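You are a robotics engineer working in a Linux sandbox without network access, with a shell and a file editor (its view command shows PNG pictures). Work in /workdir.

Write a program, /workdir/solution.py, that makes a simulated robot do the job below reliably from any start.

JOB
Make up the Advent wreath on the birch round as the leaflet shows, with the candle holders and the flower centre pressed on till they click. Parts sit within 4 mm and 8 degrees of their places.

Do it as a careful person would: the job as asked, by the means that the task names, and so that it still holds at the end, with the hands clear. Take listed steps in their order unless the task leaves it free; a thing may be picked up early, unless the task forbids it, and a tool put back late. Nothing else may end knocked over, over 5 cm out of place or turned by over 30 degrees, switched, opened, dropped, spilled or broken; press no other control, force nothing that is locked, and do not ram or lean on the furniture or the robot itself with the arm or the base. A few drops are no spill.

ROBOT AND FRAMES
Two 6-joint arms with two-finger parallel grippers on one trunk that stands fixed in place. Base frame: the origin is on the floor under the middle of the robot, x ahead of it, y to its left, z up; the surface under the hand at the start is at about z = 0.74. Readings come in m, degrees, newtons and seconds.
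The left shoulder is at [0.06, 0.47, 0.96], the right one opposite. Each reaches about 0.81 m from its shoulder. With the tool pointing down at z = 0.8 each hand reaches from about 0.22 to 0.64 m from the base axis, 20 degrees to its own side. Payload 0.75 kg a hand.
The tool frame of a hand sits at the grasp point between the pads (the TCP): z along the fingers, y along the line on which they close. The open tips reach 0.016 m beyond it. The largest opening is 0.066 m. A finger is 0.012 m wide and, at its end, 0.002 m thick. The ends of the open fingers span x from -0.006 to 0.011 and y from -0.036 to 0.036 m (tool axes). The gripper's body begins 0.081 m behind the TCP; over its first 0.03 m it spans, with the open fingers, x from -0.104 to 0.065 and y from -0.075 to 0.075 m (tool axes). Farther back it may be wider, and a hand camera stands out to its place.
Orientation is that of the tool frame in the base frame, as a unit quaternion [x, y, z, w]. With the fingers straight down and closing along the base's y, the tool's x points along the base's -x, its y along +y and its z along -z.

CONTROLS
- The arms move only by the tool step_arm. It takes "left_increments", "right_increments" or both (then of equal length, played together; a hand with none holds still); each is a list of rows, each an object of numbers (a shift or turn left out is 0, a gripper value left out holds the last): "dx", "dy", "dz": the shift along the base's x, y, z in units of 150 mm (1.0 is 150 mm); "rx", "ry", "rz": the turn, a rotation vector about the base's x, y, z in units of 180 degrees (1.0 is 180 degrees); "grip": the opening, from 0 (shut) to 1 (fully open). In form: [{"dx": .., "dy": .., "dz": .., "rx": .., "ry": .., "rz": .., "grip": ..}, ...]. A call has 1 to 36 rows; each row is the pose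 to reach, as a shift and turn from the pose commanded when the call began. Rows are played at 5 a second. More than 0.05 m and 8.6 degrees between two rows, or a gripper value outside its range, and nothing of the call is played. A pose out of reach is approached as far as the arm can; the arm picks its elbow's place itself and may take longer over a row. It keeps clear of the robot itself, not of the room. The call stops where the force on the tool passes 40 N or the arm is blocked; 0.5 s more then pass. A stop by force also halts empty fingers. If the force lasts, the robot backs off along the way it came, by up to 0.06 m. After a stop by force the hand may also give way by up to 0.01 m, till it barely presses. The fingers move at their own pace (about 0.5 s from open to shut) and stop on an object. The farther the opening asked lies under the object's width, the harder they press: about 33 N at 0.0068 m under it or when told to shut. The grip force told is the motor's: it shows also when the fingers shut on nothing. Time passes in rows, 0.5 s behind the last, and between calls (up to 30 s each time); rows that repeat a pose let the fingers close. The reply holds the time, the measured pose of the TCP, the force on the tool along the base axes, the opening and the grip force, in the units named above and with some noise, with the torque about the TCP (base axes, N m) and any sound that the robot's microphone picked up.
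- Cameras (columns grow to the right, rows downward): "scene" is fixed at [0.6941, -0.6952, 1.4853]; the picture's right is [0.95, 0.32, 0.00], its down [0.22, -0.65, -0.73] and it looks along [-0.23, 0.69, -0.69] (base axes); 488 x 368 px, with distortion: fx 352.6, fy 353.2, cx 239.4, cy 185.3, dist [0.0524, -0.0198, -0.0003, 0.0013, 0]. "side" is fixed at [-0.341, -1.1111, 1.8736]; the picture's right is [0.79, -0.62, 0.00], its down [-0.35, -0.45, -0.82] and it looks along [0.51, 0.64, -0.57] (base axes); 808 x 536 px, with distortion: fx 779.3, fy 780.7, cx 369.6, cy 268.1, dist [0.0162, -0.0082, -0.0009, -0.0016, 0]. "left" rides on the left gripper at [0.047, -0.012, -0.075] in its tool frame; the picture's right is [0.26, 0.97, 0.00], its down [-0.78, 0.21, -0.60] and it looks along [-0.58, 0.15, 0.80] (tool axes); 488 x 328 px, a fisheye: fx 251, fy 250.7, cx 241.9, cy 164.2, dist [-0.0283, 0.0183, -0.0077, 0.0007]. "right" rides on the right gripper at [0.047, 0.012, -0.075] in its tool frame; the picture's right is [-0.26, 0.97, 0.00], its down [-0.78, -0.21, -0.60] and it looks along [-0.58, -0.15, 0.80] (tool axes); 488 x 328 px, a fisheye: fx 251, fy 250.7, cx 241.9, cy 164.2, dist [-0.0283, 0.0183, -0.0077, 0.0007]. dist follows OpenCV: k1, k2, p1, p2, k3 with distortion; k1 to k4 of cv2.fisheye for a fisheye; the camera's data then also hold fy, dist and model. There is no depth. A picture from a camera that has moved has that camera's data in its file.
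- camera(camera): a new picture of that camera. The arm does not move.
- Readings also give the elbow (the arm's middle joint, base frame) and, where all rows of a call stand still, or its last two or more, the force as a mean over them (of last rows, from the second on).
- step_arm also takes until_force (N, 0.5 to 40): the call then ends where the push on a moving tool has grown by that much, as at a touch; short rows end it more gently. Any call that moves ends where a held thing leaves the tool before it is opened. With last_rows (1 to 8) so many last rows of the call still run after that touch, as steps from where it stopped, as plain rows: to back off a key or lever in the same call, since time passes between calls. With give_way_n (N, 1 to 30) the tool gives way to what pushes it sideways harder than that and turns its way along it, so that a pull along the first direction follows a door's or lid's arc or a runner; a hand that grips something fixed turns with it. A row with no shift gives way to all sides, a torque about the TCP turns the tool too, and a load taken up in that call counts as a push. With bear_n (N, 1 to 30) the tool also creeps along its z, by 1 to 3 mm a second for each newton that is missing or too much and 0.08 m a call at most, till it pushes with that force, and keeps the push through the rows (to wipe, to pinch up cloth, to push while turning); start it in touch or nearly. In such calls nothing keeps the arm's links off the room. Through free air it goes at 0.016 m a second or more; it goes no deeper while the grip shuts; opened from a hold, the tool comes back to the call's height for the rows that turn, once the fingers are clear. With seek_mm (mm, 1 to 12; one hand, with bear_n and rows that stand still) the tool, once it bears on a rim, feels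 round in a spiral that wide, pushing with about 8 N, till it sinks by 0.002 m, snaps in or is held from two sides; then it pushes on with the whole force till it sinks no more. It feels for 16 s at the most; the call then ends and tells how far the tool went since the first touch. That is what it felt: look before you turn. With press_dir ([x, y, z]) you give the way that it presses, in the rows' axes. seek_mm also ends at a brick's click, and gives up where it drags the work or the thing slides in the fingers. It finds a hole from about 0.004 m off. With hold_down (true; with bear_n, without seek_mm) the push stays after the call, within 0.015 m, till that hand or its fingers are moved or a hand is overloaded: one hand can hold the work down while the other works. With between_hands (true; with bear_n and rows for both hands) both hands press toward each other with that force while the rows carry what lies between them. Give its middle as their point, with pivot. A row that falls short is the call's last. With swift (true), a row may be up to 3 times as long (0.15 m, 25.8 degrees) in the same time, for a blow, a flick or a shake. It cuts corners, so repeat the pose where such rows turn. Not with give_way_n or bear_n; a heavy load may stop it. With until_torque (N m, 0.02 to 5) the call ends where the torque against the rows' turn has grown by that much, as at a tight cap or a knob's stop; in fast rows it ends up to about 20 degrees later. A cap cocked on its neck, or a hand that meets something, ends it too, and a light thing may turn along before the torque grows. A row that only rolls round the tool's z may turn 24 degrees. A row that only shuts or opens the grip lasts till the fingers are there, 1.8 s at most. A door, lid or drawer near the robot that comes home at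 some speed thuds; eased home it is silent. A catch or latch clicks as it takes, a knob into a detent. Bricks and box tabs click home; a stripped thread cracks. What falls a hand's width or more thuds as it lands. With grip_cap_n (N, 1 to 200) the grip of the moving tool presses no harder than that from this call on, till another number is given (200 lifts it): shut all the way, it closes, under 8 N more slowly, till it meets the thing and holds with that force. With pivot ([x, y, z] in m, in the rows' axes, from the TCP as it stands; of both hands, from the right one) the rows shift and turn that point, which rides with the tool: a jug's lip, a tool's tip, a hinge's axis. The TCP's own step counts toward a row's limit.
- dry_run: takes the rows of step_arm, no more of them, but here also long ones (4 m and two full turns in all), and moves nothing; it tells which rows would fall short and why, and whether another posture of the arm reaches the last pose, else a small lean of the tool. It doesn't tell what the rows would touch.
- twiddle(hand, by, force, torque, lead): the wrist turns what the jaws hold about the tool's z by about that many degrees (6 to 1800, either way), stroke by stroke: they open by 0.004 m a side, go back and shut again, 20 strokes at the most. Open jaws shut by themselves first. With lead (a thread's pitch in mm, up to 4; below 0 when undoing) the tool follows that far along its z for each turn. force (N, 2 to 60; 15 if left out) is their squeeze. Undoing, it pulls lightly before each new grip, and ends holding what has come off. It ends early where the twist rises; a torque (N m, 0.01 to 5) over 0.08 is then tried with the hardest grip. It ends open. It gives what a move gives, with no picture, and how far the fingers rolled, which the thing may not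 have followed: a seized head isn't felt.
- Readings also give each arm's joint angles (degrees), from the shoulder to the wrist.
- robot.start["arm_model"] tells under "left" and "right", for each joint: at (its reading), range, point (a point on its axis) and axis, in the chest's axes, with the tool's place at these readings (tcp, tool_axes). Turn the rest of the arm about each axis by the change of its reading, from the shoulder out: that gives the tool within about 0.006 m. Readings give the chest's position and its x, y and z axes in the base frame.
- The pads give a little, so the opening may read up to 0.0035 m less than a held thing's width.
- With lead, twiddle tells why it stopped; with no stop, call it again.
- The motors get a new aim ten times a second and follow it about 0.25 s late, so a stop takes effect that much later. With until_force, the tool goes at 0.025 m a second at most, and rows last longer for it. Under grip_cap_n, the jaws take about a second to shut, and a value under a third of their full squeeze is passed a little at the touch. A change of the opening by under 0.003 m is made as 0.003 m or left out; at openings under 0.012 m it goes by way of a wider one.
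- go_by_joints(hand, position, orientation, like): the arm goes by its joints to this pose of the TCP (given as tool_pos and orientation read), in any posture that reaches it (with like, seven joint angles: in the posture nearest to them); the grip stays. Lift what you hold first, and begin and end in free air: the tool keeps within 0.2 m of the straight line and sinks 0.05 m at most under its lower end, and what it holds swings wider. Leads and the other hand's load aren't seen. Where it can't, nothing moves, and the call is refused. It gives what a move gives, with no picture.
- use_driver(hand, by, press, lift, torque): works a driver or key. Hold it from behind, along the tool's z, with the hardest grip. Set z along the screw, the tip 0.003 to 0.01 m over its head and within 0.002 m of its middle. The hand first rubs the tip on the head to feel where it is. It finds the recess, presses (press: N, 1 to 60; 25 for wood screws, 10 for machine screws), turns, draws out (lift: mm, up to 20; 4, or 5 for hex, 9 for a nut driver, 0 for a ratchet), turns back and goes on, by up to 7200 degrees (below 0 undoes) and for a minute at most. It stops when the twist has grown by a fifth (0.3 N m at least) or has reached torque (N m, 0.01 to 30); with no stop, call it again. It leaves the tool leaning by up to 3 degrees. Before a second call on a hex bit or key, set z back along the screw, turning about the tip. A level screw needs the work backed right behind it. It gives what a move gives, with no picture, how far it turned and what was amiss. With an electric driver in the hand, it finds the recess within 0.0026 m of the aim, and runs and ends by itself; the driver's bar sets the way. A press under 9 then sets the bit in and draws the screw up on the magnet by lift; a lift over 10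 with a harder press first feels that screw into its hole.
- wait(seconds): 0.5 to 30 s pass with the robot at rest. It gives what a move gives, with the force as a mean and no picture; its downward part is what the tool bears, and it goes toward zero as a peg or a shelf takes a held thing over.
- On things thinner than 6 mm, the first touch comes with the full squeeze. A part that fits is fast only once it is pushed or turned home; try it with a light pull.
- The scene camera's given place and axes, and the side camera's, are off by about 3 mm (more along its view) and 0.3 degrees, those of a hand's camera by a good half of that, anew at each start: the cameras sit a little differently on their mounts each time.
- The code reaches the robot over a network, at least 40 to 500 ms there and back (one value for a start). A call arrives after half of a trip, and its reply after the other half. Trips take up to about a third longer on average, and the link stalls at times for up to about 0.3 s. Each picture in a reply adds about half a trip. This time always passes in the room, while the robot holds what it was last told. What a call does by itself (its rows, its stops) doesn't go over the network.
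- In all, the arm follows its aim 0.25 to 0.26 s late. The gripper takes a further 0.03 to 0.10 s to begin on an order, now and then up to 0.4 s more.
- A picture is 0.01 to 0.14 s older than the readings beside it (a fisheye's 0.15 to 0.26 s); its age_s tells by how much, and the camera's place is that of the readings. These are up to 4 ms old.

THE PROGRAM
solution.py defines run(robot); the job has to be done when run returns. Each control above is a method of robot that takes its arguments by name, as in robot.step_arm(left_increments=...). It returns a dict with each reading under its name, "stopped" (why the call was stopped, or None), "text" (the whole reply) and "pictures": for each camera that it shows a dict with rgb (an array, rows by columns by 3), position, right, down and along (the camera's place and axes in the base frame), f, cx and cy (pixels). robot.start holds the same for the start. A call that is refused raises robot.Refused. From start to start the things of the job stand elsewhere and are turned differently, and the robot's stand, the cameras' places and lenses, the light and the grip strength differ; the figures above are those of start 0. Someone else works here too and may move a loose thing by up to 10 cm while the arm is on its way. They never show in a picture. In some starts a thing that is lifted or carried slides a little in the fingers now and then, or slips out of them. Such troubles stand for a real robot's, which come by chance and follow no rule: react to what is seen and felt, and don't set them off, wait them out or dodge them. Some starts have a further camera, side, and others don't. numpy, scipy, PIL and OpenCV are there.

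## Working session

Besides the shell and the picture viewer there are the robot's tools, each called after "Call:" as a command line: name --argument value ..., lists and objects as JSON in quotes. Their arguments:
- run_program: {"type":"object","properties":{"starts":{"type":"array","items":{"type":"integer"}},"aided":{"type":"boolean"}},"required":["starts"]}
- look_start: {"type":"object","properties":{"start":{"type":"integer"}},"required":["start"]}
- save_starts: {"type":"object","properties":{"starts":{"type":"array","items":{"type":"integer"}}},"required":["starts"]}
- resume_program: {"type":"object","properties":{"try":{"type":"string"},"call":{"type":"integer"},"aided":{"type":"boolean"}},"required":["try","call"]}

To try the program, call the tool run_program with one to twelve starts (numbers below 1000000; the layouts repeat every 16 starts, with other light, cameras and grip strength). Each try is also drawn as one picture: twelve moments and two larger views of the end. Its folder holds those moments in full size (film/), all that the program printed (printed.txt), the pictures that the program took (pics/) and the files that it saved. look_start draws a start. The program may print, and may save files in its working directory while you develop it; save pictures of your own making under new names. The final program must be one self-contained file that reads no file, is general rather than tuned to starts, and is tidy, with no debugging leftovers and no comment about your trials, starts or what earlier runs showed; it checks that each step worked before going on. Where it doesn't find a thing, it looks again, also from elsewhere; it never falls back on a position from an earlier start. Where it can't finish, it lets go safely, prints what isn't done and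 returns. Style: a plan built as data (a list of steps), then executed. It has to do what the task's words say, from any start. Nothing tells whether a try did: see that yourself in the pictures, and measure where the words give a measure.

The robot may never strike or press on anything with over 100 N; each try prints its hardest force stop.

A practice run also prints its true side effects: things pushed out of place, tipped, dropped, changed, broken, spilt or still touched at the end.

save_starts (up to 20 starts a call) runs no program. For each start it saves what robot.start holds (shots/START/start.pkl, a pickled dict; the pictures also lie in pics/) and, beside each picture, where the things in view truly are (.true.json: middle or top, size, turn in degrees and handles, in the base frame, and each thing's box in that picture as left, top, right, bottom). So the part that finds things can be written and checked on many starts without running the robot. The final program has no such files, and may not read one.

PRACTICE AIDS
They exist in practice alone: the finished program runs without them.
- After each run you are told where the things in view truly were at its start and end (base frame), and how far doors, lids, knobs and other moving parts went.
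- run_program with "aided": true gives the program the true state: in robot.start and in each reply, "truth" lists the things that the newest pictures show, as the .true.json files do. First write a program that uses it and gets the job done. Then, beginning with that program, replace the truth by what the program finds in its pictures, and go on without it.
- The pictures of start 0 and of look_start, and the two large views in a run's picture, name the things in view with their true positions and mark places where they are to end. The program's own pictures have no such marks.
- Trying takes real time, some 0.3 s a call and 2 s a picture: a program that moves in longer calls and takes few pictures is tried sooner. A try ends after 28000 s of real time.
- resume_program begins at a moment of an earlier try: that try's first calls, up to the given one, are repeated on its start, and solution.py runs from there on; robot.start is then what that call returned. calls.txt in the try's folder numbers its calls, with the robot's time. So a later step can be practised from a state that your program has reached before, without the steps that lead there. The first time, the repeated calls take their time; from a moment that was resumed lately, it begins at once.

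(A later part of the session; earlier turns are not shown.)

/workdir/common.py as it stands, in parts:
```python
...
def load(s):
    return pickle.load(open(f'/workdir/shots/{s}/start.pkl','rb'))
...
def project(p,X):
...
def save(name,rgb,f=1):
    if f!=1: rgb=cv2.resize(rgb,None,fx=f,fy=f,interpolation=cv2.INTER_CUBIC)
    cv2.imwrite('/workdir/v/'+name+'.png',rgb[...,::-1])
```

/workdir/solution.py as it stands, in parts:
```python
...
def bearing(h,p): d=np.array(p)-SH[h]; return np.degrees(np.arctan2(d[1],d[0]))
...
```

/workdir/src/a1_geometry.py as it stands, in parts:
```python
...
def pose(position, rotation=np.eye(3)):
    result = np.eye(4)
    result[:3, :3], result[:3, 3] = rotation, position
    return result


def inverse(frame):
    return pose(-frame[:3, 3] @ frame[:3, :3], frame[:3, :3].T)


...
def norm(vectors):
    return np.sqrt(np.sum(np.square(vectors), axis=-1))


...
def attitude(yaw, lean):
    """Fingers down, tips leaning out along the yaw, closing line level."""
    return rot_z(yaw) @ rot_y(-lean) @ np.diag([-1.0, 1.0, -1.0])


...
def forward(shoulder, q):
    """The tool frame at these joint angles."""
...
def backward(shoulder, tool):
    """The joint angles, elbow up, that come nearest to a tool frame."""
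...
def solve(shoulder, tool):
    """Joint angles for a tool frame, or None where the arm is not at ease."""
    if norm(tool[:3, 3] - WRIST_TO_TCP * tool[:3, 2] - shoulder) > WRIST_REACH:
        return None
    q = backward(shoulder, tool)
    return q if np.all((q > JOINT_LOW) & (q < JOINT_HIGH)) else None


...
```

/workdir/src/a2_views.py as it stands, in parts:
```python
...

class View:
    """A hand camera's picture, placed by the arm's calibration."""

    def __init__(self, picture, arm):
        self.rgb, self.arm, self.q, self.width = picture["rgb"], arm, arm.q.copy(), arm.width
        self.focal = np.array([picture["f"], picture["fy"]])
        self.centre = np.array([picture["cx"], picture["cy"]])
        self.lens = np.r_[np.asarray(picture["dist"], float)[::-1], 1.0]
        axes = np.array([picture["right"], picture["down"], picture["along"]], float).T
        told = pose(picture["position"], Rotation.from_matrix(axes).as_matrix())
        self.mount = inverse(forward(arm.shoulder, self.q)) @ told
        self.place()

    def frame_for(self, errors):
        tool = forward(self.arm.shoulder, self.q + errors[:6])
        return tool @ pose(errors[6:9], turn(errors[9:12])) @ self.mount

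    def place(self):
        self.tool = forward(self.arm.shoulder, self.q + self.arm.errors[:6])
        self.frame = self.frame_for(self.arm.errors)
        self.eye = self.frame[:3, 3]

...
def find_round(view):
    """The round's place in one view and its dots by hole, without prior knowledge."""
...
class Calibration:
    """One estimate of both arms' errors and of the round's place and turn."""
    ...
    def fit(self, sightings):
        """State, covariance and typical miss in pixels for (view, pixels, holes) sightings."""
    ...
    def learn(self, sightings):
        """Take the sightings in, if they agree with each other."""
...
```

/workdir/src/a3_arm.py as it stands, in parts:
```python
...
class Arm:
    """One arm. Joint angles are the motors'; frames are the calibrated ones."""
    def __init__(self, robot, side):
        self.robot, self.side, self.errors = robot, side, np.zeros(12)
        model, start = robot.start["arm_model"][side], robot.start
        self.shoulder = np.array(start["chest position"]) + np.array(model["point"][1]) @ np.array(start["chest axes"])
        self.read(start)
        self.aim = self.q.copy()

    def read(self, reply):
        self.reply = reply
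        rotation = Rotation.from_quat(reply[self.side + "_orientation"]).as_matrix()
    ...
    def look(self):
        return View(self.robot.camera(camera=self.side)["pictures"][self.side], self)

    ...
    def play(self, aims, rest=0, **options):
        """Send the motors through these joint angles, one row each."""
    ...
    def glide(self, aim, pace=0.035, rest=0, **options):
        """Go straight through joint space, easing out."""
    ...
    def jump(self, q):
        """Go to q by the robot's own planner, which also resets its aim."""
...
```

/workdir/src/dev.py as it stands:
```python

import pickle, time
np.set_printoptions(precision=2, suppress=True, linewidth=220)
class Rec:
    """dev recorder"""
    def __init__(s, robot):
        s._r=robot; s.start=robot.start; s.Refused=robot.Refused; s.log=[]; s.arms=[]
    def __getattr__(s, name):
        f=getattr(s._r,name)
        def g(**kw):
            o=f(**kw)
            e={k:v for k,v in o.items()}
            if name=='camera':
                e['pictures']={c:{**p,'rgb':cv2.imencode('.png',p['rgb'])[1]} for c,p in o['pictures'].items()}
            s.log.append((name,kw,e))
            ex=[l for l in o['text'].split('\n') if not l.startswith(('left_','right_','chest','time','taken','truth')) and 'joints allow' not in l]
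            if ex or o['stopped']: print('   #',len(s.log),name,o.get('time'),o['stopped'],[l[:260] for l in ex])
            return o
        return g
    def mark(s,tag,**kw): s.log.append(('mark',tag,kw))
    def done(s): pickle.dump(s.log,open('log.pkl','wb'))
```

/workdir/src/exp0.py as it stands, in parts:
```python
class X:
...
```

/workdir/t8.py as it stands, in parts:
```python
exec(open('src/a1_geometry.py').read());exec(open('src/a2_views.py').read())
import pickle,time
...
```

View /workdir/start0/pics/000_side.png

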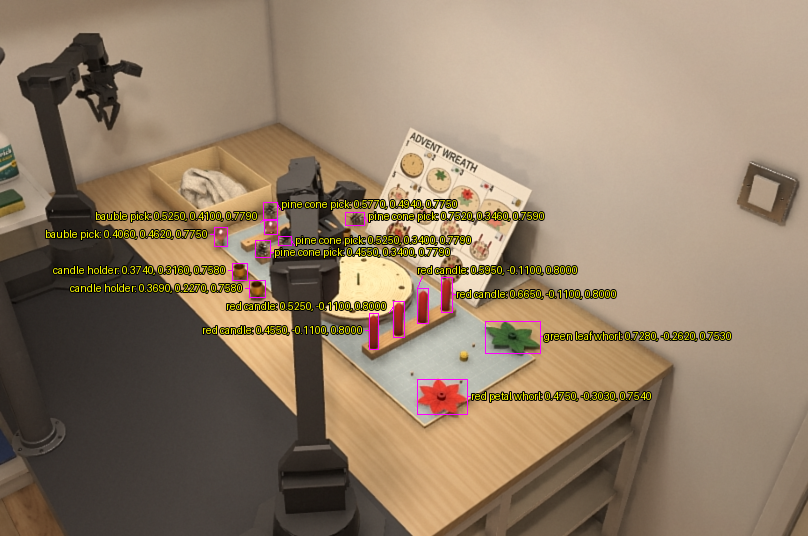

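View /workdir/start0/pics/000_scene.png

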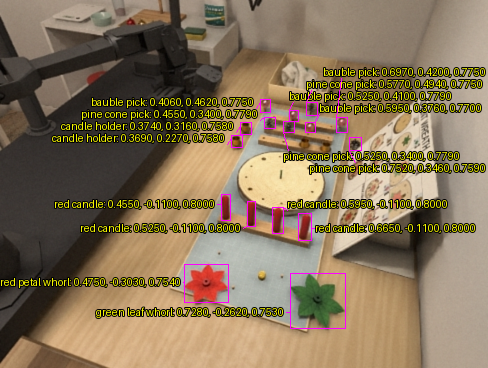

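```bash
cd /workdir && cat > t10.py <<'E'
from common import *
L=pickle.load(open('runs/003_start0/log.pkl','rb'))
P=[e for e in L if e[0]=='pic']
print(len(P))
for i,e in enumerate(P): print(i,e[1],np.round(e[2]['position'],3),np.round(e[2]['along'],2))
ims=[np.rot90(e[2]['rgb'],2) for e in P]
def sheet(ims,n):
    while len(ims)%n: ims=ims+[np.zeros_like(ims[0])]
    return np.vstack([np.hstack(ims[i:i+n]) for i in range(0,len(ims),n)])
save('a',sheet(ims[:6],3)); save('b',sheet(ims[6:18],3)); save('c',sheet(ims[18:],4))
E
python t10.py
```

```text
34
0 left [0.609 0.268 0.967] [ 0.97 -0.16 -0.18]
1 left [0.64  0.223 0.962] [ 0.97 -0.21  0.08]
2 left [0.626 0.116 0.953] [ 0.92 -0.36  0.17]
3 left [0.606 0.091 0.892] [ 0.91 -0.41  0.08]
4 left [0.606 0.105 0.855] [ 0.92 -0.39  0.01]
5 left [0.61  0.222 0.863] [ 0.95 -0.23 -0.2 ]
6 left [0.52  0.139 0.874] [ 0.88 -0.4  -0.28]
7 left [0.429 0.161 0.896] [ 0.8  -0.42 -0.43]
8 left [0.442 0.15  0.995] [ 0.65 -0.31 -0.69]
9 left [0.406 0.17  0.961] [ 0.53 -0.22 -0.82]
10 left [0.378 0.154 0.87 ] [ 0.82 -0.55 -0.19]
11 left [0.427 0.227 0.924] [ 0.77 -0.28 -0.57]
12 left [0.447 0.306 0.978] [ 0.58 -0.05 -0.81]
13 left [0.497 0.348 0.948] [ 0.59  0.02 -0.81]
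14 left [0.476 0.414 0.905] [ 0.8   0.08 -0.59]
15 left [0.401 0.398 0.931] [ 0.57  0.07 -0.82]
16 left [0.32  0.249 0.91 ] [ 0.54 -0.22 -0.81]
17 left [0.298 0.267 0.835] [ 0.79 -0.43 -0.43]
18 left [0.298 0.267 0.835] [ 0.79 -0.43 -0.43]
19 left [0.325 0.45  0.92 ] [ 0.89  0.14 -0.44]
20 left [0.308 0.451 0.877] [ 0.9   0.14 -0.42]
21 left [0.303 0.451 0.946] [ 0.88  0.14 -0.45]
22 left [0.475 0.477 0.949] [ 0.88  0.2  -0.42]
23 left [0.477 0.478 0.913] [ 0.8   0.2  -0.57]
24 right [ 0.424 -0.312  0.952] [ 0.59  0.08 -0.8 ]
25 right [ 0.426 -0.311  0.875] [ 0.59  0.09 -0.8 ]
26 right [ 0.392 -0.324  0.818] [ 0.89  0.21 -0.41]
27 right [ 0.526 -0.255  0.872] [ 0.72  0.16 -0.68]
28 right [ 0.507 -0.263  0.809] [ 0.88  0.23 -0.41]
29 right [ 0.615 -0.282  0.834] [ 0.91  0.14 -0.39]
30 right [ 0.433 -0.229  0.946] [ 0.77  0.31 -0.56]
31 right [ 0.372 -0.172  0.906] [ 0.76  0.5  -0.41]
32 right [ 0.433 -0.055  0.958] [ 0.75  0.59 -0.31]
33 right [ 0.462 -0.011  0.921] [ 0.76  0.63 -0.15]
```

View /workdir/v/a.png

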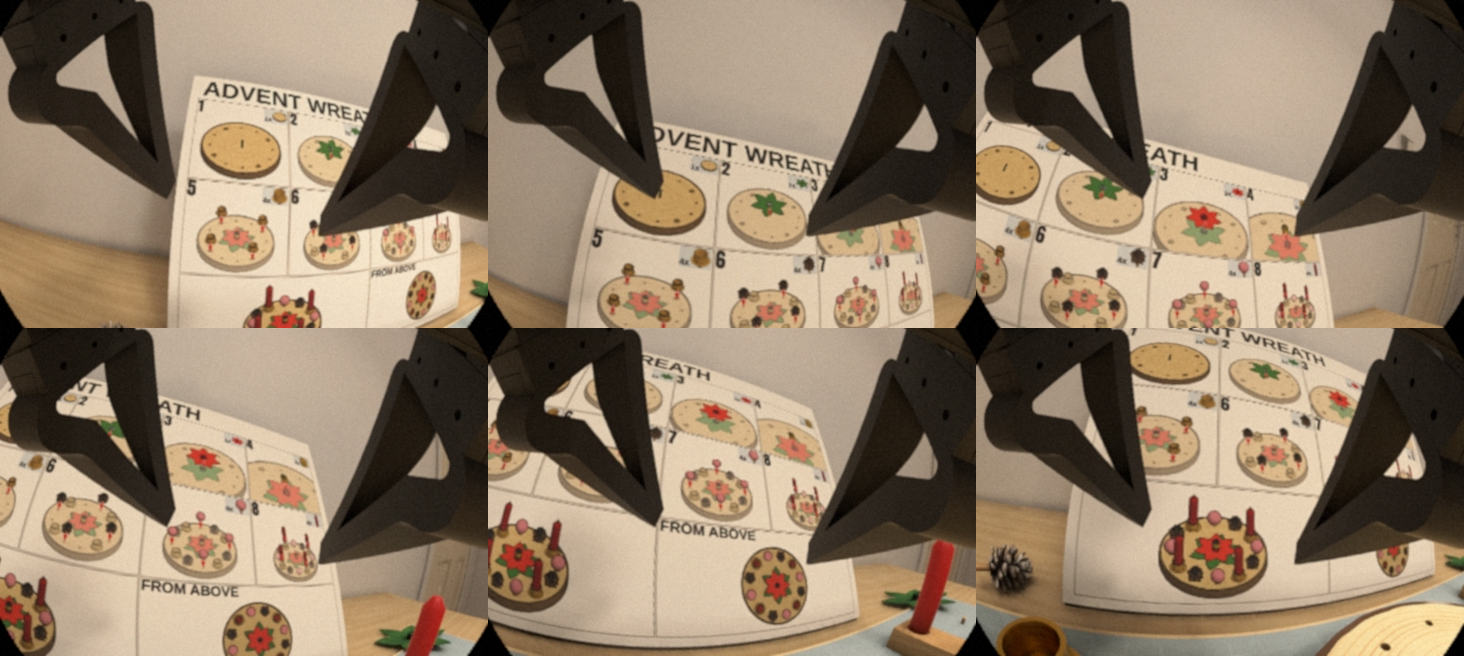

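View /workdir/v/c.png

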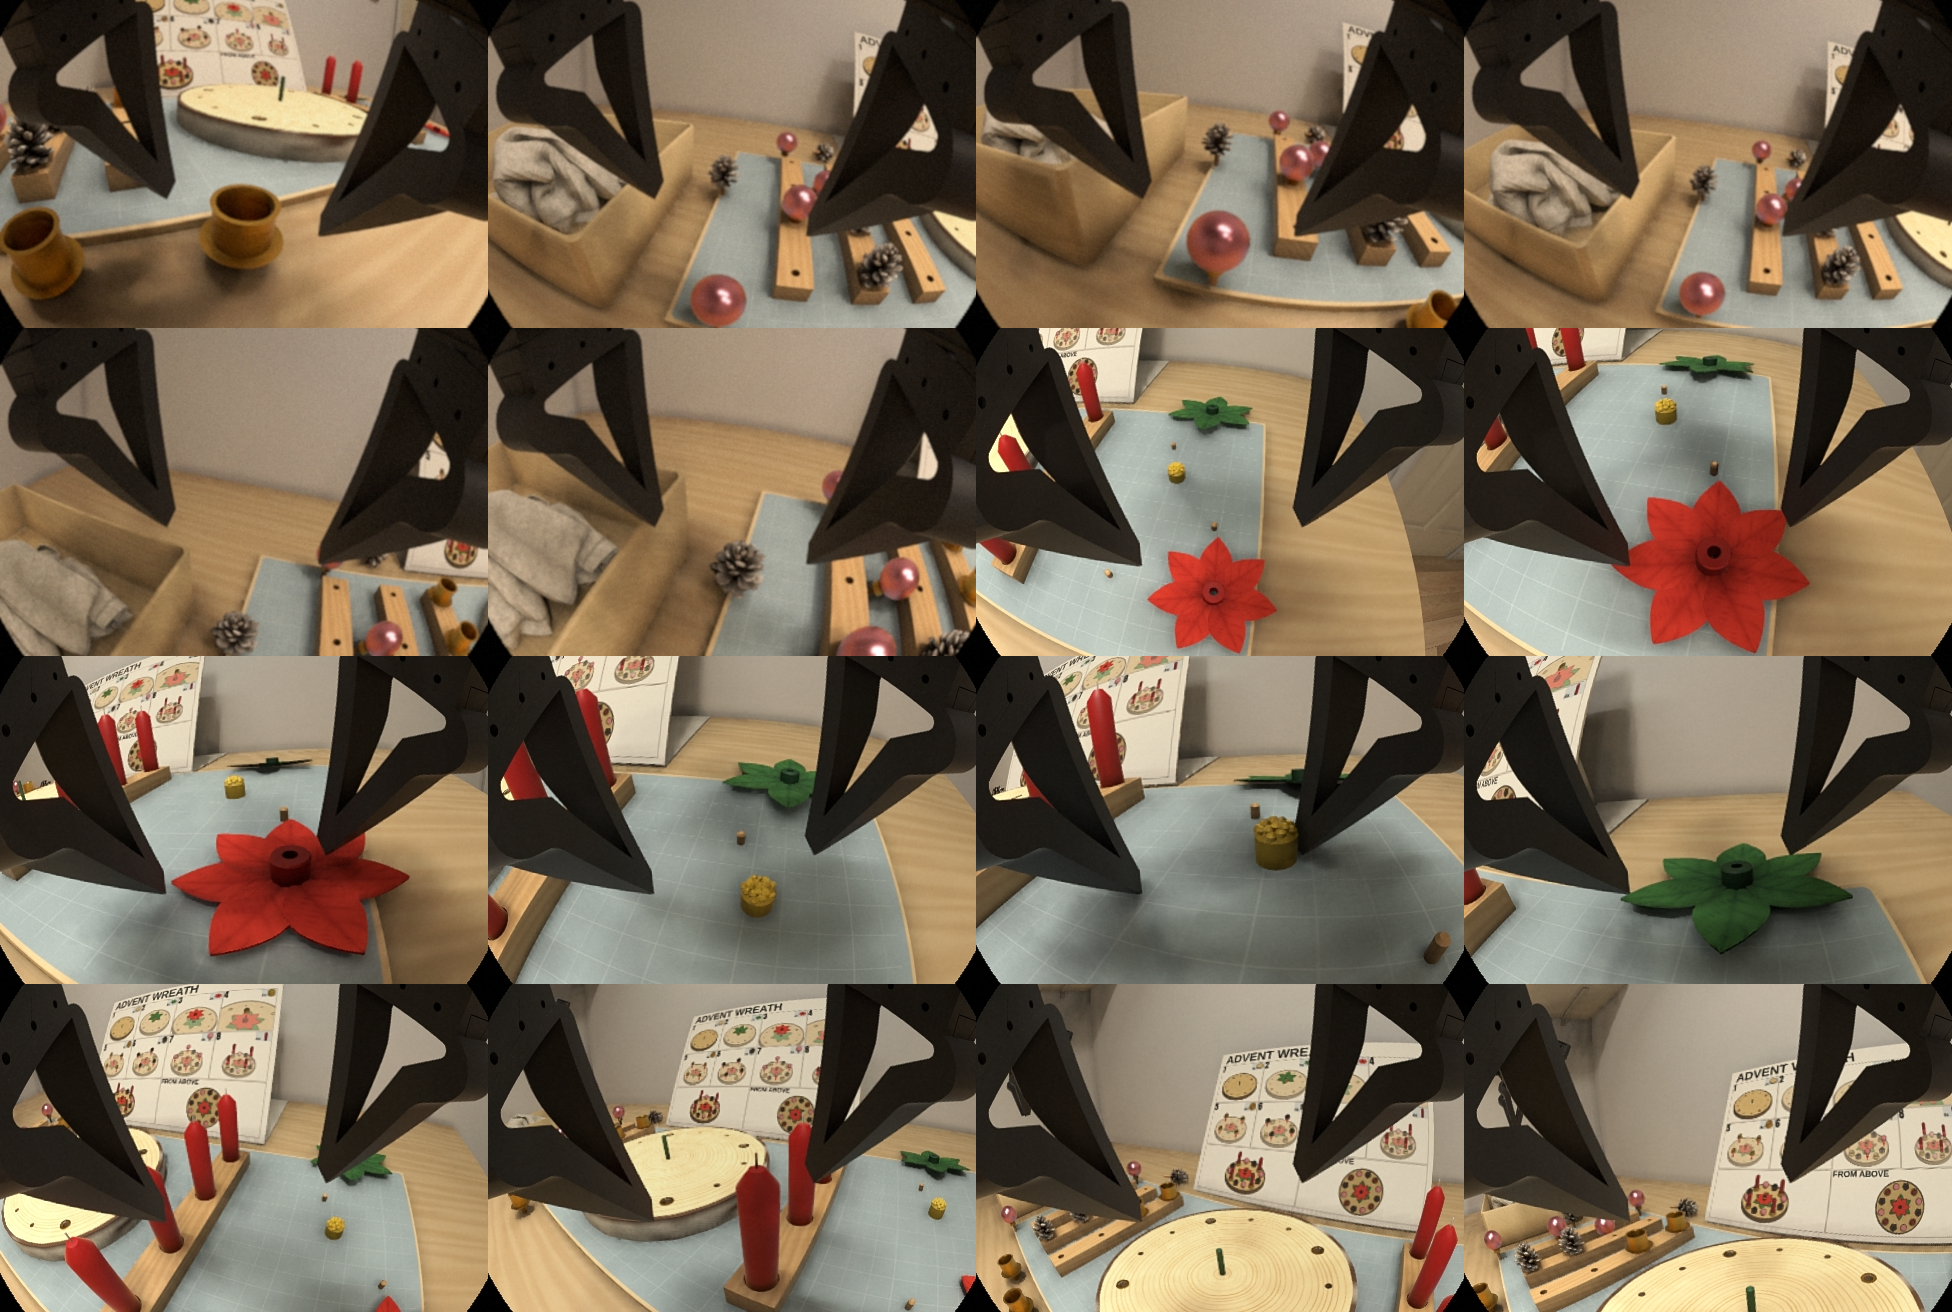

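```bash
cd /workdir && cat > t11.py <<'E'
from common import *
L=pickle.load(open('runs/003_start0/log.pkl','rb'))
P=[e[2] for e in L if e[0]=='pic']
o=np.array([.745,.08,.748]); up=np.array([.155,0,.255]); up/=np.linalg.norm(up); rt=np.array([0,-1,0.])
out=[]
for i in (4,32,33):
    p=P[i]
    a=np.arange(0.04,0.22,.0003); b=np.arange(.15,-0.03,-.0003)
    A,B=np.meshgrid(a,b); X=o+A[...,None]*rt+B[...,None]*up
    uv=project(p,X.reshape(-1,3)).astype(np.float32)
    out.append(cv2.remap(p['rgb'],uv[:,0].reshape(A.shape),uv[:,1].reshape(A.shape),cv2.INTER_CUBIC))
save('a',np.hstack(out))
E
python t11.py
```

```text
(no output)
```

View /workdir/v/a.png

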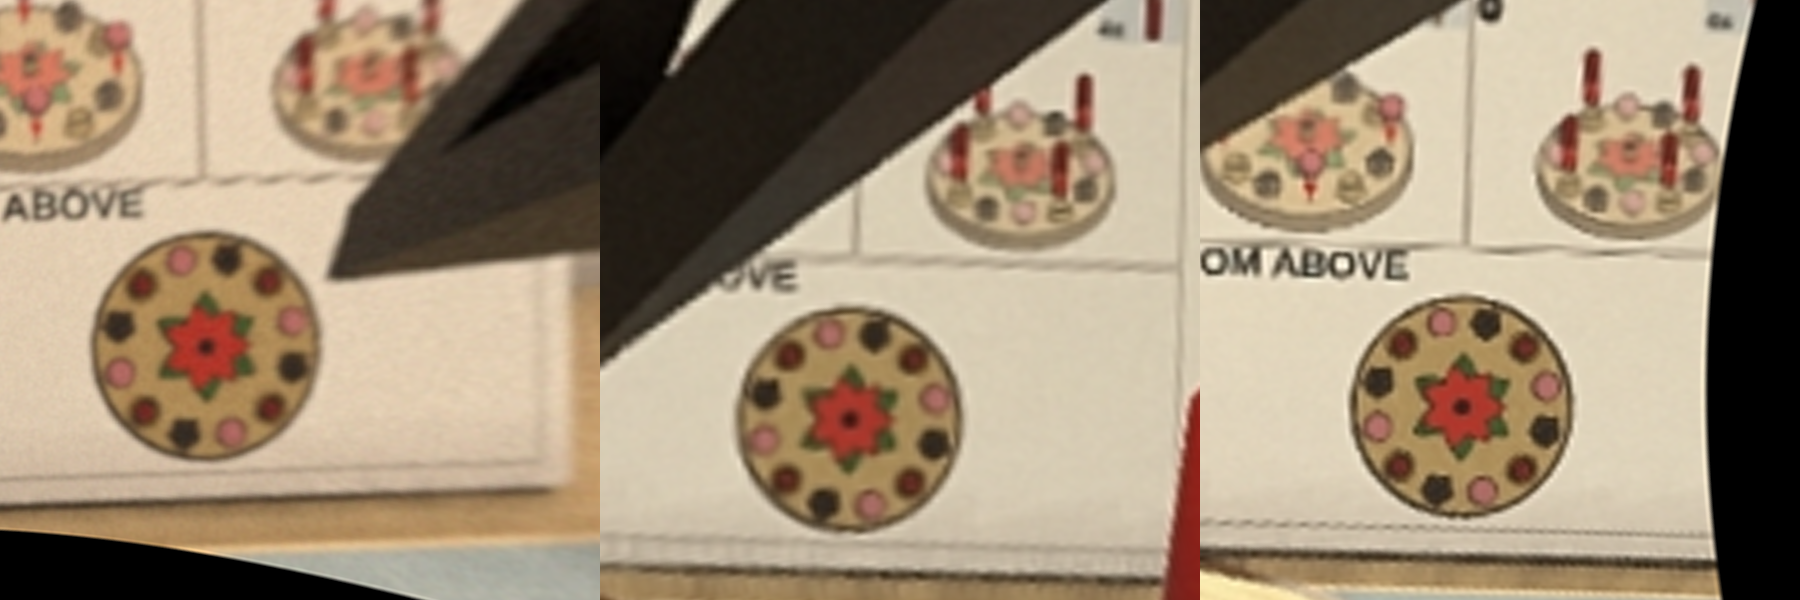

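```bash
cd /workdir
cat t9.py; cat > t12.py <<'E'
from common import *
ims=[]
for s in range(16):
    p=load(s)['pictures']['scene']; ims.append(p['rgb']); print(s,np.round(p['position'],2),np.round(p['along'],2),list(load(s)['pictures']))
save('a',np.vstack([np.hstack(ims[i:i+4]) for i in range(0,16,4)]))
print(load(0).keys())
E
python t12.py
```

```text
for f in ('a1_geometry','a2_views'): exec(open(f'src/{f}.py').read())
import pickle
np.set_printoptions(precision=2,suppress=True,linewidth=220)
MOUNT=pickle.load(open('mount.pkl','rb'));rng=np.random.default_rng(0)
from common import load
pic=load(0)['pictures']
class A:
    def __init__(s,side): s.side=side;s.shoulder=np.array([.06,.47 if side=='left' else -.47,.96]);s.width=.066;s.errors=np.zeros(12)
mask={}
for h in MOUNT:
    L=pickle.load(open(f'runs/004_start0/log.pkl','rb'));P=[l[2] for l in L if l[0]=='pic'];P=P[:22] if h=='left' else P[25:]
    mask[h]=cv2.erode((np.percentile([p['rgb'].max(2) for p in P],80,axis=0)>85).astype(np.uint8),disc(25),borderValue=0)
def mk(a,q):
    a.q=q;T=forward(a.shoulder,q)@MOUNT[a.side];return View({**pic[a.side],'position':T[:3,3],'right':T[:3,0],'down':T[:3,1],'along':T[:3,2]},a)
arms={h:A(h) for h in MOUNT};cal=Calibration(list(arms.values()));cal.spot[:]=[.56,.055,0]
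cands=[]
for h,a in arms.items():
    for lean in (-25,-10,5,20,35,50):
      for sw in range(-90,91,30):
        for dist in (.16,.22,.3):
          for el in (0.3,.55):
            R=attitude(bearing(cal.middle-a.shoulder)+sw*DEG,lean*DEG);d=R@[-np.sin(el),0,np.cos(el)]
            T=pose(cal.middle-d*dist-R@MOUNT[h][:3,3],R);q=solve(a.shoulder,T)
            if q is None or T[2,3]<.885 or T[0,3]>.64: continue
            v=mk(a,q);uv=v.project(cal.holes).round().astype(int);j=[k for k in range(12) if 0<=uv[k,0]<488 and 0<=uv[k,1]<328 and mask[h][uv[k,1],uv[k,0]]]
            if len(j)<7: continue
            J=jacobian(lambda s:cal.predict(s,[(v,None,np.array(j))]),cal.state);
            # per picture nuisance 0.1deg on wrist joints
            N=J[:,cal.slots[h]][:,:6]*np.array([.02,.03,.03,.1,.1,.1])*DEG;W=np.linalg.inv(np.eye(len(J))*.25**2+N@N.T)
            cands.append((h,lean,sw,dist,el,len(j),J.T@W@J))
print(len(cands),sum(c[0]=='left' for c in cands))
G=[]
for h,a in arms.items():
    for _ in range(300):
        p=rng.uniform([.33,-.1,.78],[.72,.5,.85]) if h=='left' else rng.uniform([.4,-.35,.76],[.7,.1,.85])
        R=attitude(bearing(p-a.shoulder)+rng.uniform(-45,45)*DEG,rng.uniform(10,45)*DEG);q=solve(a.shoulder,pose(p,R))
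        if q is None: continue
        v=mk(a,q);loc=carry(inverse(v.frame),p)
        def f(s):
            e=s[cal.slots[h]];T=forward(a.shoulder,q+e[:6]);Cm=v.frame_for(e);W=inverse(pose(np.r_[s[24:26],0],rot_z(s[26])))
            return np.r_[carry(W,T[:3,3]),carry(W,carry(Cm,loc))]
        G.append(jacobian(f,cal.state))
G=np.array(G);I=np.linalg.inv(cal.cover)
def sc(I): C=np.linalg.inv(I);return np.sqrt(np.einsum('nij,jk,nik->i',G,C,G)/len(G))*1000
Q=np.einsum('nij,nik->jk',G,G)
for k in range(18):
    b=min(cands,key=lambda c:np.trace(np.linalg.solve(I+c[-1],Q)));I=I+b[-1];print(b[:-1],sc(I))
0 [ 0.69 -0.7   1.49] [-0.23  0.69 -0.69] ['scene', 'right', 'left', 'side']
1 [-0.02 -0.73  1.94] [ 0.36  0.56 -0.75] ['scene', 'right', 'left', 'side']
2 [ 0.65 -0.67  1.55] [-0.19  0.63 -0.75] ['scene', 'right', 'left', 'side']
3 [ 0.29 -0.76  1.5 ] [ 0.22  0.76 -0.61] ['scene', 'right', 'left', 'side']
4 [ 0.76 -0.69  1.49] [-0.28  0.66 -0.69] ['scene', 'right', 'left', 'side']
5 [0.26 0.7  1.73] [ 0.25 -0.55 -0.8 ] ['scene', 'right', 'left', 'side']
6 [ 0.83 -0.74  1.98] [-0.25  0.52 -0.82] ['scene', 'right', 'left', 'side']
7 [0.11 0.57 1.66] [ 0.39 -0.46 -0.8 ] ['scene', 'right', 'left', 'side']
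8 [-0.01 -0.72  1.98] [ 0.37  0.55 -0.75] ['scene', 'right', 'left', 'side']
9 [ 0.81 -0.66  1.48] [-0.32  0.65 -0.69] ['scene', 'right', 'left', 'side']
10 [ 0.02 -0.59  2.06] [ 0.36  0.46 -0.81] ['scene', 'right', 'left', 'side']
11 [ 0.79 -0.68  1.56] [-0.27  0.61 -0.74] ['scene', 'right', 'left', 'side']
12 [-0.04 -0.62  2.06] [ 0.38  0.46 -0.8 ] ['scene', 'right', 'left', 'side']
13 [0.81 0.65 1.58] [-0.36 -0.54 -0.76] ['scene', 'right', 'left', 'side']
14 [ 0.11 -0.64  1.57] [ 0.47  0.56 -0.68] ['scene', 'right', 'left', 'side']
15 [ 0.67 -0.97  1.47] [-0.25  0.78 -0.57] ['scene', 'right', 'left', 'side']
dict_keys(['stopped', 'text', 'time', 'left_tool_pos', 'left_orientation', 'left_contact_force', 'left_wrist_torque', 'left_width', 'left_grasp_force', 'left_joint angles', 'left_elbow', 'right_tool_pos', 'right_orientation', 'right_contact_force', 'right_wrist_torque', 'right_width', 'right_grasp_force', 'right_joint angles', 'right_elbow', 'chest position', 'chest axes', 'pictures', 'arm_model'])
```

View /workdir/v/a.png

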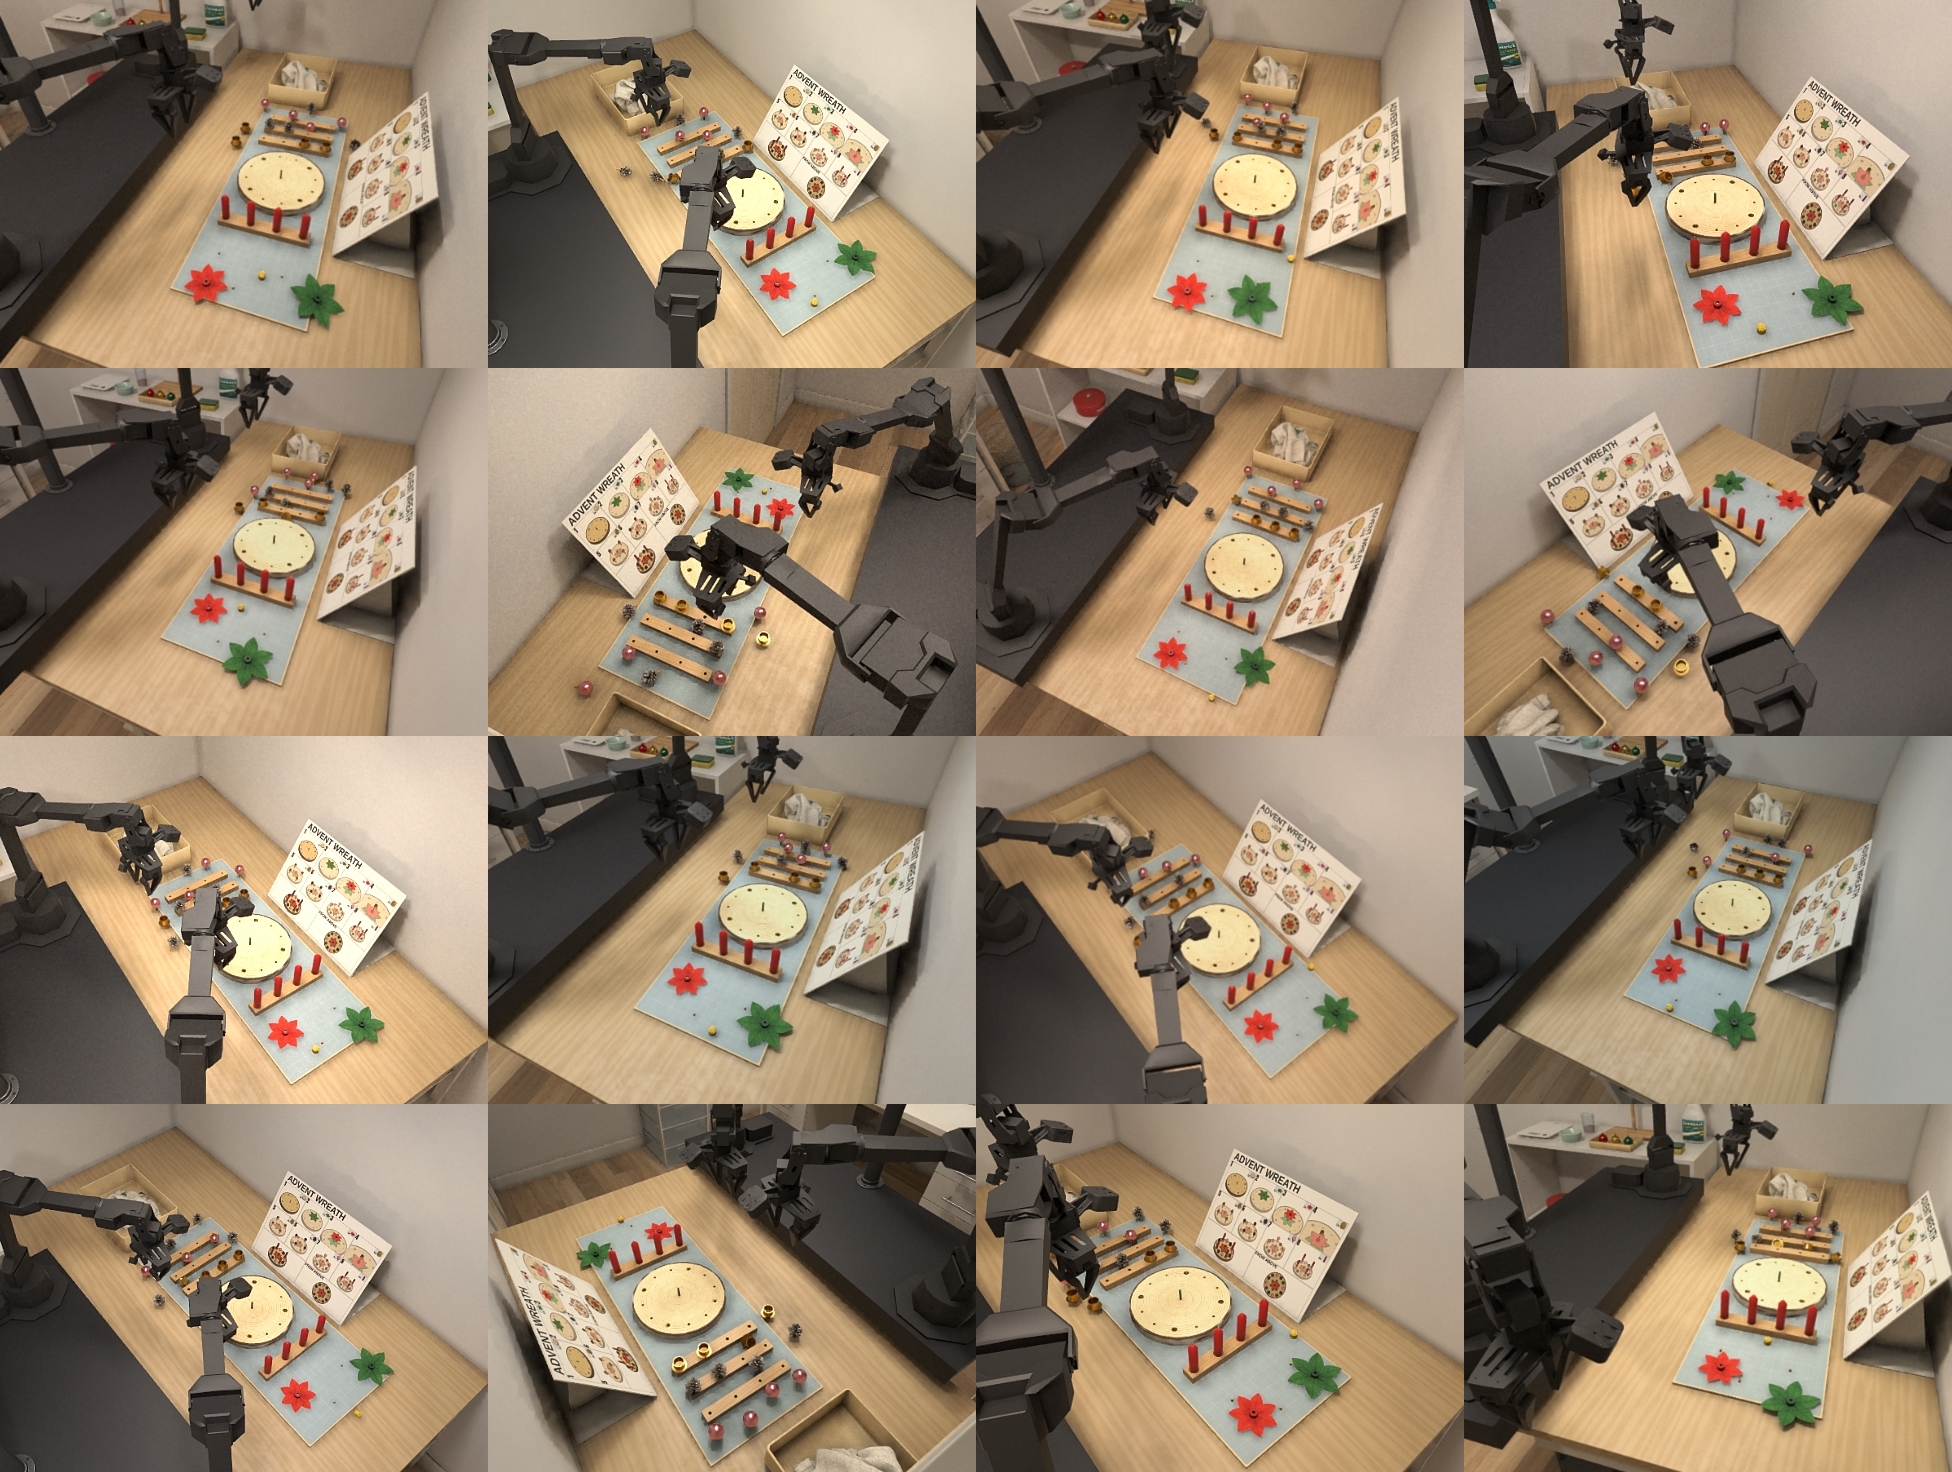

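```bash
cd /workdir && python - <<'E'
import re
s=open('src/a2_views.py').read()
s=s.replace('''        self.rgb, self.arm, self.q, self.width = picture["rgb"], arm, arm.q.copy(), arm.width
''','''        self.rgb, self.arm, self.width = picture["rgb"], arm, arm.width
''').replace('''        axes = np.array([picture["right"], picture["down"], picture["along"]], float).T
        told = pose(picture["position"], Rotation.from_matrix(axes).as_matrix())
        self.mount = inverse(forward(arm.shoulder, self.q)) @ told
        self.place()
''','''        self.q = backward(arm.shoulder, camera_frame(picture) @ inverse(arm.mount))
        self.place()
''').replace("@ self.mount","@ self.arm.mount").replace('''class View:''','''def camera_frame(picture):
    axes = np.array([picture["right"], picture["down"], picture["along"]], float).T
    return pose(picture["position"], Rotation.from_matrix(axes).as_matrix())


class View:''')
open('src/a2_views.py','w').write(s)
s=open('src/a3_arm.py').read()
s=s.replace('''        self.aim = self.q.copy()

    def read''','''        self.aim = self.q.copy()
        self.mount = inverse(forward(self.shoulder, self.q)) @ camera_frame(start["pictures"][side])

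    def read''')
open('src/a3_arm.py','w').write(s)
E
cat > build.sh <<'E'
#!/bin/bash
# build.sh eN : library + dev + experiment ; build.sh : final
cd /workdir
if [ -n "$1" ]; then cat src/a*.py src/dev.py src/$1.py > solution.py; else cat src/a*.py src/z*.py > solution.py; fi
python -m py_compile solution.py && wc -l solution.py
E
chmod +x build.sh
cat >> src/dev.py <<'E'

def looking(arm, target, lean, sw, dist, el):
    R = attitude(bearing(target - arm.shoulder) + sw * DEG, lean * DEG)
    return pose(target - R @ [-np.sin(el), 0, np.cos(el)] * dist - R @ arm.mount[:3, 3], R)
LOOKS={'left':[(35,0,.3,.3),(35,-60,.3,.3),(5,-30,.3,.55),(20,0,.22,.3),(5,30,.3,.55),(20,60,.22,.3),(35,60,.3,.3),(35,30,.24,.5)],
       'right':[(35,0,.3,.3),(35,-30,.3,.3),(20,-30,.3,.3),(20,-30,.3,.55),(20,30,.3,.55),(35,30,.3,.3),(35,60,.3,.3),(40,0,.22,.5)]}
def parkq(arm):
    s=np.sign(arm.shoulder[1]); return solve(arm.shoulder,pose([0.36,s*0.5,1.0],attitude(0,10*DEG)))
def devcal(robot):
    arms=[Arm(robot,'left'),Arm(robot,'right')]; cal=Calibration(arms); S=[]; spots=[]
    for a in arms: a.jump(parkq(a))
    for a in arms:
        for L in LOOKS[a.side]:
            q=solve(a.shoulder,looking(a,np.array([.56,.055,.775]),*L))
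            if q is None: print('skip',a.side,L); continue
            a.glide(q,rest=2); v=a.look(); f=find_round(v)
            if f is not None: S.append((v,f[1],f[2])); spots.append(f[0])
        a.glide(parkq(a))
    cal.spot[:]=np.median(spots,axis=0); miss=cal.fit(S)[2]; ok=cal.learn(S)
    print('cal',[len(s[2]) for s in S],ok,round(miss,2),'L',np.r_[cal.state[:6]/DEG,cal.state[6:9]/MM],'R',np.r_[cal.state[12:18]/DEG,cal.state[18:21]/MM],cal.spot/[MM,MM,DEG])
    robot.mark('cal',state=cal.state.copy(),cover=cal.cover.copy(),mounts=[a.mount for a in arms])
    return arms,cal
E
cat > src/e4.py <<'E'

def run(robot):
    r=Rec(robot)
    try: main(r)
    finally: r.done()
def main(r):
    (L,R),cal=devcal(r); rng=np.random.default_rng(1)
    r.mark('creep')
    L.glide(solve(L.shoulder,looking(L,np.array([.52,.35,.775]),20,0,.25,.4)),rest=2)
    for k in range(3):
        v=L.look(); print('creep',(v.q-L.q)/DEG); L.read(r.wait(seconds=0.5))
    # joint staircases
    for p,lean in (([.6,.08,.87],40),([.45,.15,.87],25)):
        p=np.array(p); q=solve(L.shoulder,pose(p,attitude(bearing(p-L.shoulder),lean*DEG)))
        L.glide(q,rest=1)
        for j in (2,4):
            r.mark('stair',j=j)
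            for d in np.r_[np.arange(0,-2.5,-.15),np.arange(-2.4,1.5,.15)]:
                L.play([q+np.eye(6)[j]*d*DEG]); r.mark('aim',aim=L.aim.copy(),q=L.q.copy())
            r.mark('stroke',j=j)
            for d in rng.uniform(-.5,.5,8):
                e=np.eye(6)[j]*DEG
                L.play([q+e*(d-2.5)]*3+[q+e*(d-1.25),q+e*d]); r.mark('aim',aim=L.aim.copy(),q=L.q.copy())
    # hand shape
    L.glide(parkq(L))
    T=pose([.42,-.05,1.0],attitude(50*DEG,50*DEG)); R.glide(solve(R.shoulder,pose([.33,-.2,1.0],attitude(55*DEG,50*DEG))),rest=2)
    for yaw,lean in ((-35,10),(0,10),(-80,10),(-35,45),(45,10)):
        q=solve(L.shoulder,pose([.44,.06,.97],attitude(yaw*DEG,lean*DEG)))
        if q is None: print('no',yaw,lean); continue
        L.glide(q,rest=2); r.mark('shape',q=L.q.copy()); R.look()
E
./build.sh e4
```

```text
512 solution.py
```

Call:
run_program --starts '[0,2]' --aided true

```text
start 0: the program ran to its end; ended at 325 s after 259 calls; force stops 0; side effects: none; picture: runs/005_start0/film.png
truly, at the start (base frame, m): red candle middle [0.455, -0.11, 0.8], turned -90.0 degrees; pine cone pick middle [0.455, 0.34, 0.779], turned -90.0 degrees; bauble pick middle [0.406, 0.462, 0.775], turned 30.0 degrees; red candle middle [0.525, -0.11, 0.8], turned -90.0 degrees; pine cone pick middle [0.525, 0.34, 0.779], turned -90.0 degrees; bauble pick middle [0.525, 0.41, 0.779], turned -90.0 degrees; red candle middle [0.595, -0.11, 0.8], turned -90.0 degrees; pine cone pick middle [0.577, 0.494, 0.775], turned -30.0 degrees; bauble pick middle [0.595, 0.376, 0.77], turned -179.0 degrees; red candle middle [0.665, -0.11, 0.8], turned -90.0 degrees; pine cone pick middle [0.752, 0.346, 0.759], turned -117.0 degrees; bauble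 pick middle [0.697, 0.42, 0.775], turned -176.0 degrees; green leaf whorl middle [0.728, -0.262, 0.753], turned 177.0 degrees; red petal whorl middle [0.475, -0.303, 0.754], turned 159.0 degrees; candle holder middle [0.369, 0.227, 0.758], turned -135.0 degrees; candle holder middle [0.374, 0.316, 0.758], turned 128.0 degrees
truly, at the end (base frame, m): red candle middle [0.455, -0.111, 0.8], turned -90.0 degrees; pine cone pick middle [0.455, 0.339, 0.779], turned -90.0 degrees; bauble pick middle [0.406, 0.461, 0.775], turned 30.0 degrees; red candle middle [0.525, -0.11, 0.8], turned -92.0 degrees; pine cone pick middle [0.525, 0.34, 0.779], turned -90.0 degrees; bauble pick middle [0.525, 0.41, 0.779], turned -90.0 degrees; red candle middle [0.595, -0.11, 0.8], turned -90.0 degrees; pine cone pick middle [0.577, 0.494, 0.775], turned -30.0 degrees; bauble pick middle [0.595, 0.375, 0.77], turned -179.0 degrees; red candle middle [0.665, -0.11, 0.8], turned -90.0 degrees; pine cone pick middle [0.752, 0.346, 0.759], turned -117.0 degrees; bauble pick middle [0.697, 0.42, 0.775], turned -176.0 degrees; green leaf whorl middle [0.728, -0.262, 0.753], turned 178.0 degrees; red petal whorl middle [0.475, -0.304, 0.754], turned 159.0 degrees; candle holder middle [0.369, 0.227, 0.758], turned -135.0 degrees; candle holder middle [0.374, 0.316, 0.758], turned 128.0 degrees
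skip right (35, 60, 0.3, 0.3)
cal [8, 8, 9, 8, 6, 8, 6, 9, 8, 9, 6, 7, 6] True 0.24 L [ 0.32 -0.13  0.16  0.45  0.42  1.38  1.22 -0.89 -2.64] R [ 2.6   0.48 -0.54 -5.8  -1.38  3.4  -1.66 -0.24  1.91] [560.35  84.06   0.46]
creep [-0.03 -0.03 -0.07  0.04  0.06 -0.03]
creep [-0.02  0.01 -0.13  0.03  0.16 -0.01]
creep [ 0.01  0.02 -0.22  0.01  0.28  0.03]

start 2: the program ran to its end; ended at 317 s after 259 calls; force stops 0; side effects: none; picture: runs/005_start2/film.png
truly, at the start (base frame, m): red candle middle [0.455, -0.16, 0.8], turned -90.0 degrees; pine cone pick middle [0.312, 0.286, 0.758], turned -90.0 degrees; bauble pick middle [0.436, 0.448, 0.775], turned 3.0 degrees; red candle middle [0.525, -0.16, 0.8], turned -90.0 degrees; pine cone pick middle [0.525, 0.29, 0.779], turned -86.0 degrees; bauble pick middle [0.504, 0.326, 0.77], turned 8.0 degrees; red candle middle [0.595, -0.16, 0.8], turned -90.0 degrees; pine cone pick middle [0.619, 0.448, 0.775], turned -56.0 degrees; bauble pick middle [0.595, 0.36, 0.779], turned -90.0 degrees; red candle middle [0.665, -0.16, 0.8], turned -90.0 degrees; pine cone pick middle [0.594, 0.29, 0.779], turned 96.0 degrees; bauble pick middle [0.52, 0.415, 0.775], turned -168.0 degrees; green leaf whorl middle [0.635, -0.324, 0.754], turned -2.0 degrees; red petal whorl middle [0.477, -0.351, 0.754], turned 141.0 degrees; candle holder middle [0.455, 0.22, 0.771], turned -90.0 degrees; candle holder middle [0.366, 0.229, 0.758], turned 54.0 degrees
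truly, at the end (base frame, m): red candle middle [0.472, -0.188, 0.8], turned -89.0 degrees; pine cone pick middle [0.312, 0.286, 0.758], turned -90.0 degrees; bauble pick middle [0.434, 0.44, 0.755], turned 3.0 degrees; red candle middle [0.545, -0.197, 0.805], turned -93.0 degrees; pine cone pick middle [0.531, 0.263, 0.779], turned -84.0 degrees; bauble pick middle [0.509, 0.299, 0.77], turned 10.0 degrees; red candle middle [0.612, -0.185, 0.8], turned -89.0 degrees; pine cone pick middle [0.653, 0.466, 0.759], turned 158.0 degrees; bauble pick middle [0.599, 0.335, 0.779], turned -89.0 degrees; red candle middle [0.682, -0.183, 0.8], turned -89.0 degrees; pine cone pick middle [0.6, 0.265, 0.779], turned 97.0 degrees; bauble pick middle [0.462, 0.434, 0.759], turned -102.0 degrees; green leaf whorl middle [0.656, -0.347, 0.754], turned -1.0 degrees; red petal whorl middle [0.499, -0.379, 0.754], turned 142.0 degrees; candle holder middle [0.463, 0.192, 0.771], turned -89.0 degrees; candle holder middle [0.366, 0.229, 0.758], turned 54.0 degrees
skip right (35, 60, 0.3, 0.3)
cal [8, 7, 7, 6, 7, 10, 9, 9, 6, 8, 6] True 0.28 L [-1.9   0.31 -0.29  4.42  0.85  0.39 -1.64 -0.14  2.03] R [ 0.54  0.33  0.14 -2.22  2.16  2.69  0.92  1.15 -0.33] [553.03  28.68  -0.57]
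creep [-0.05 -0.01 -0.13  0.1   0.11 -0.09]
creep [-0.06  0.04 -0.18  0.1   0.19 -0.09]
creep [ 0.    0.05 -0.17  0.03  0.11  0.05]
```

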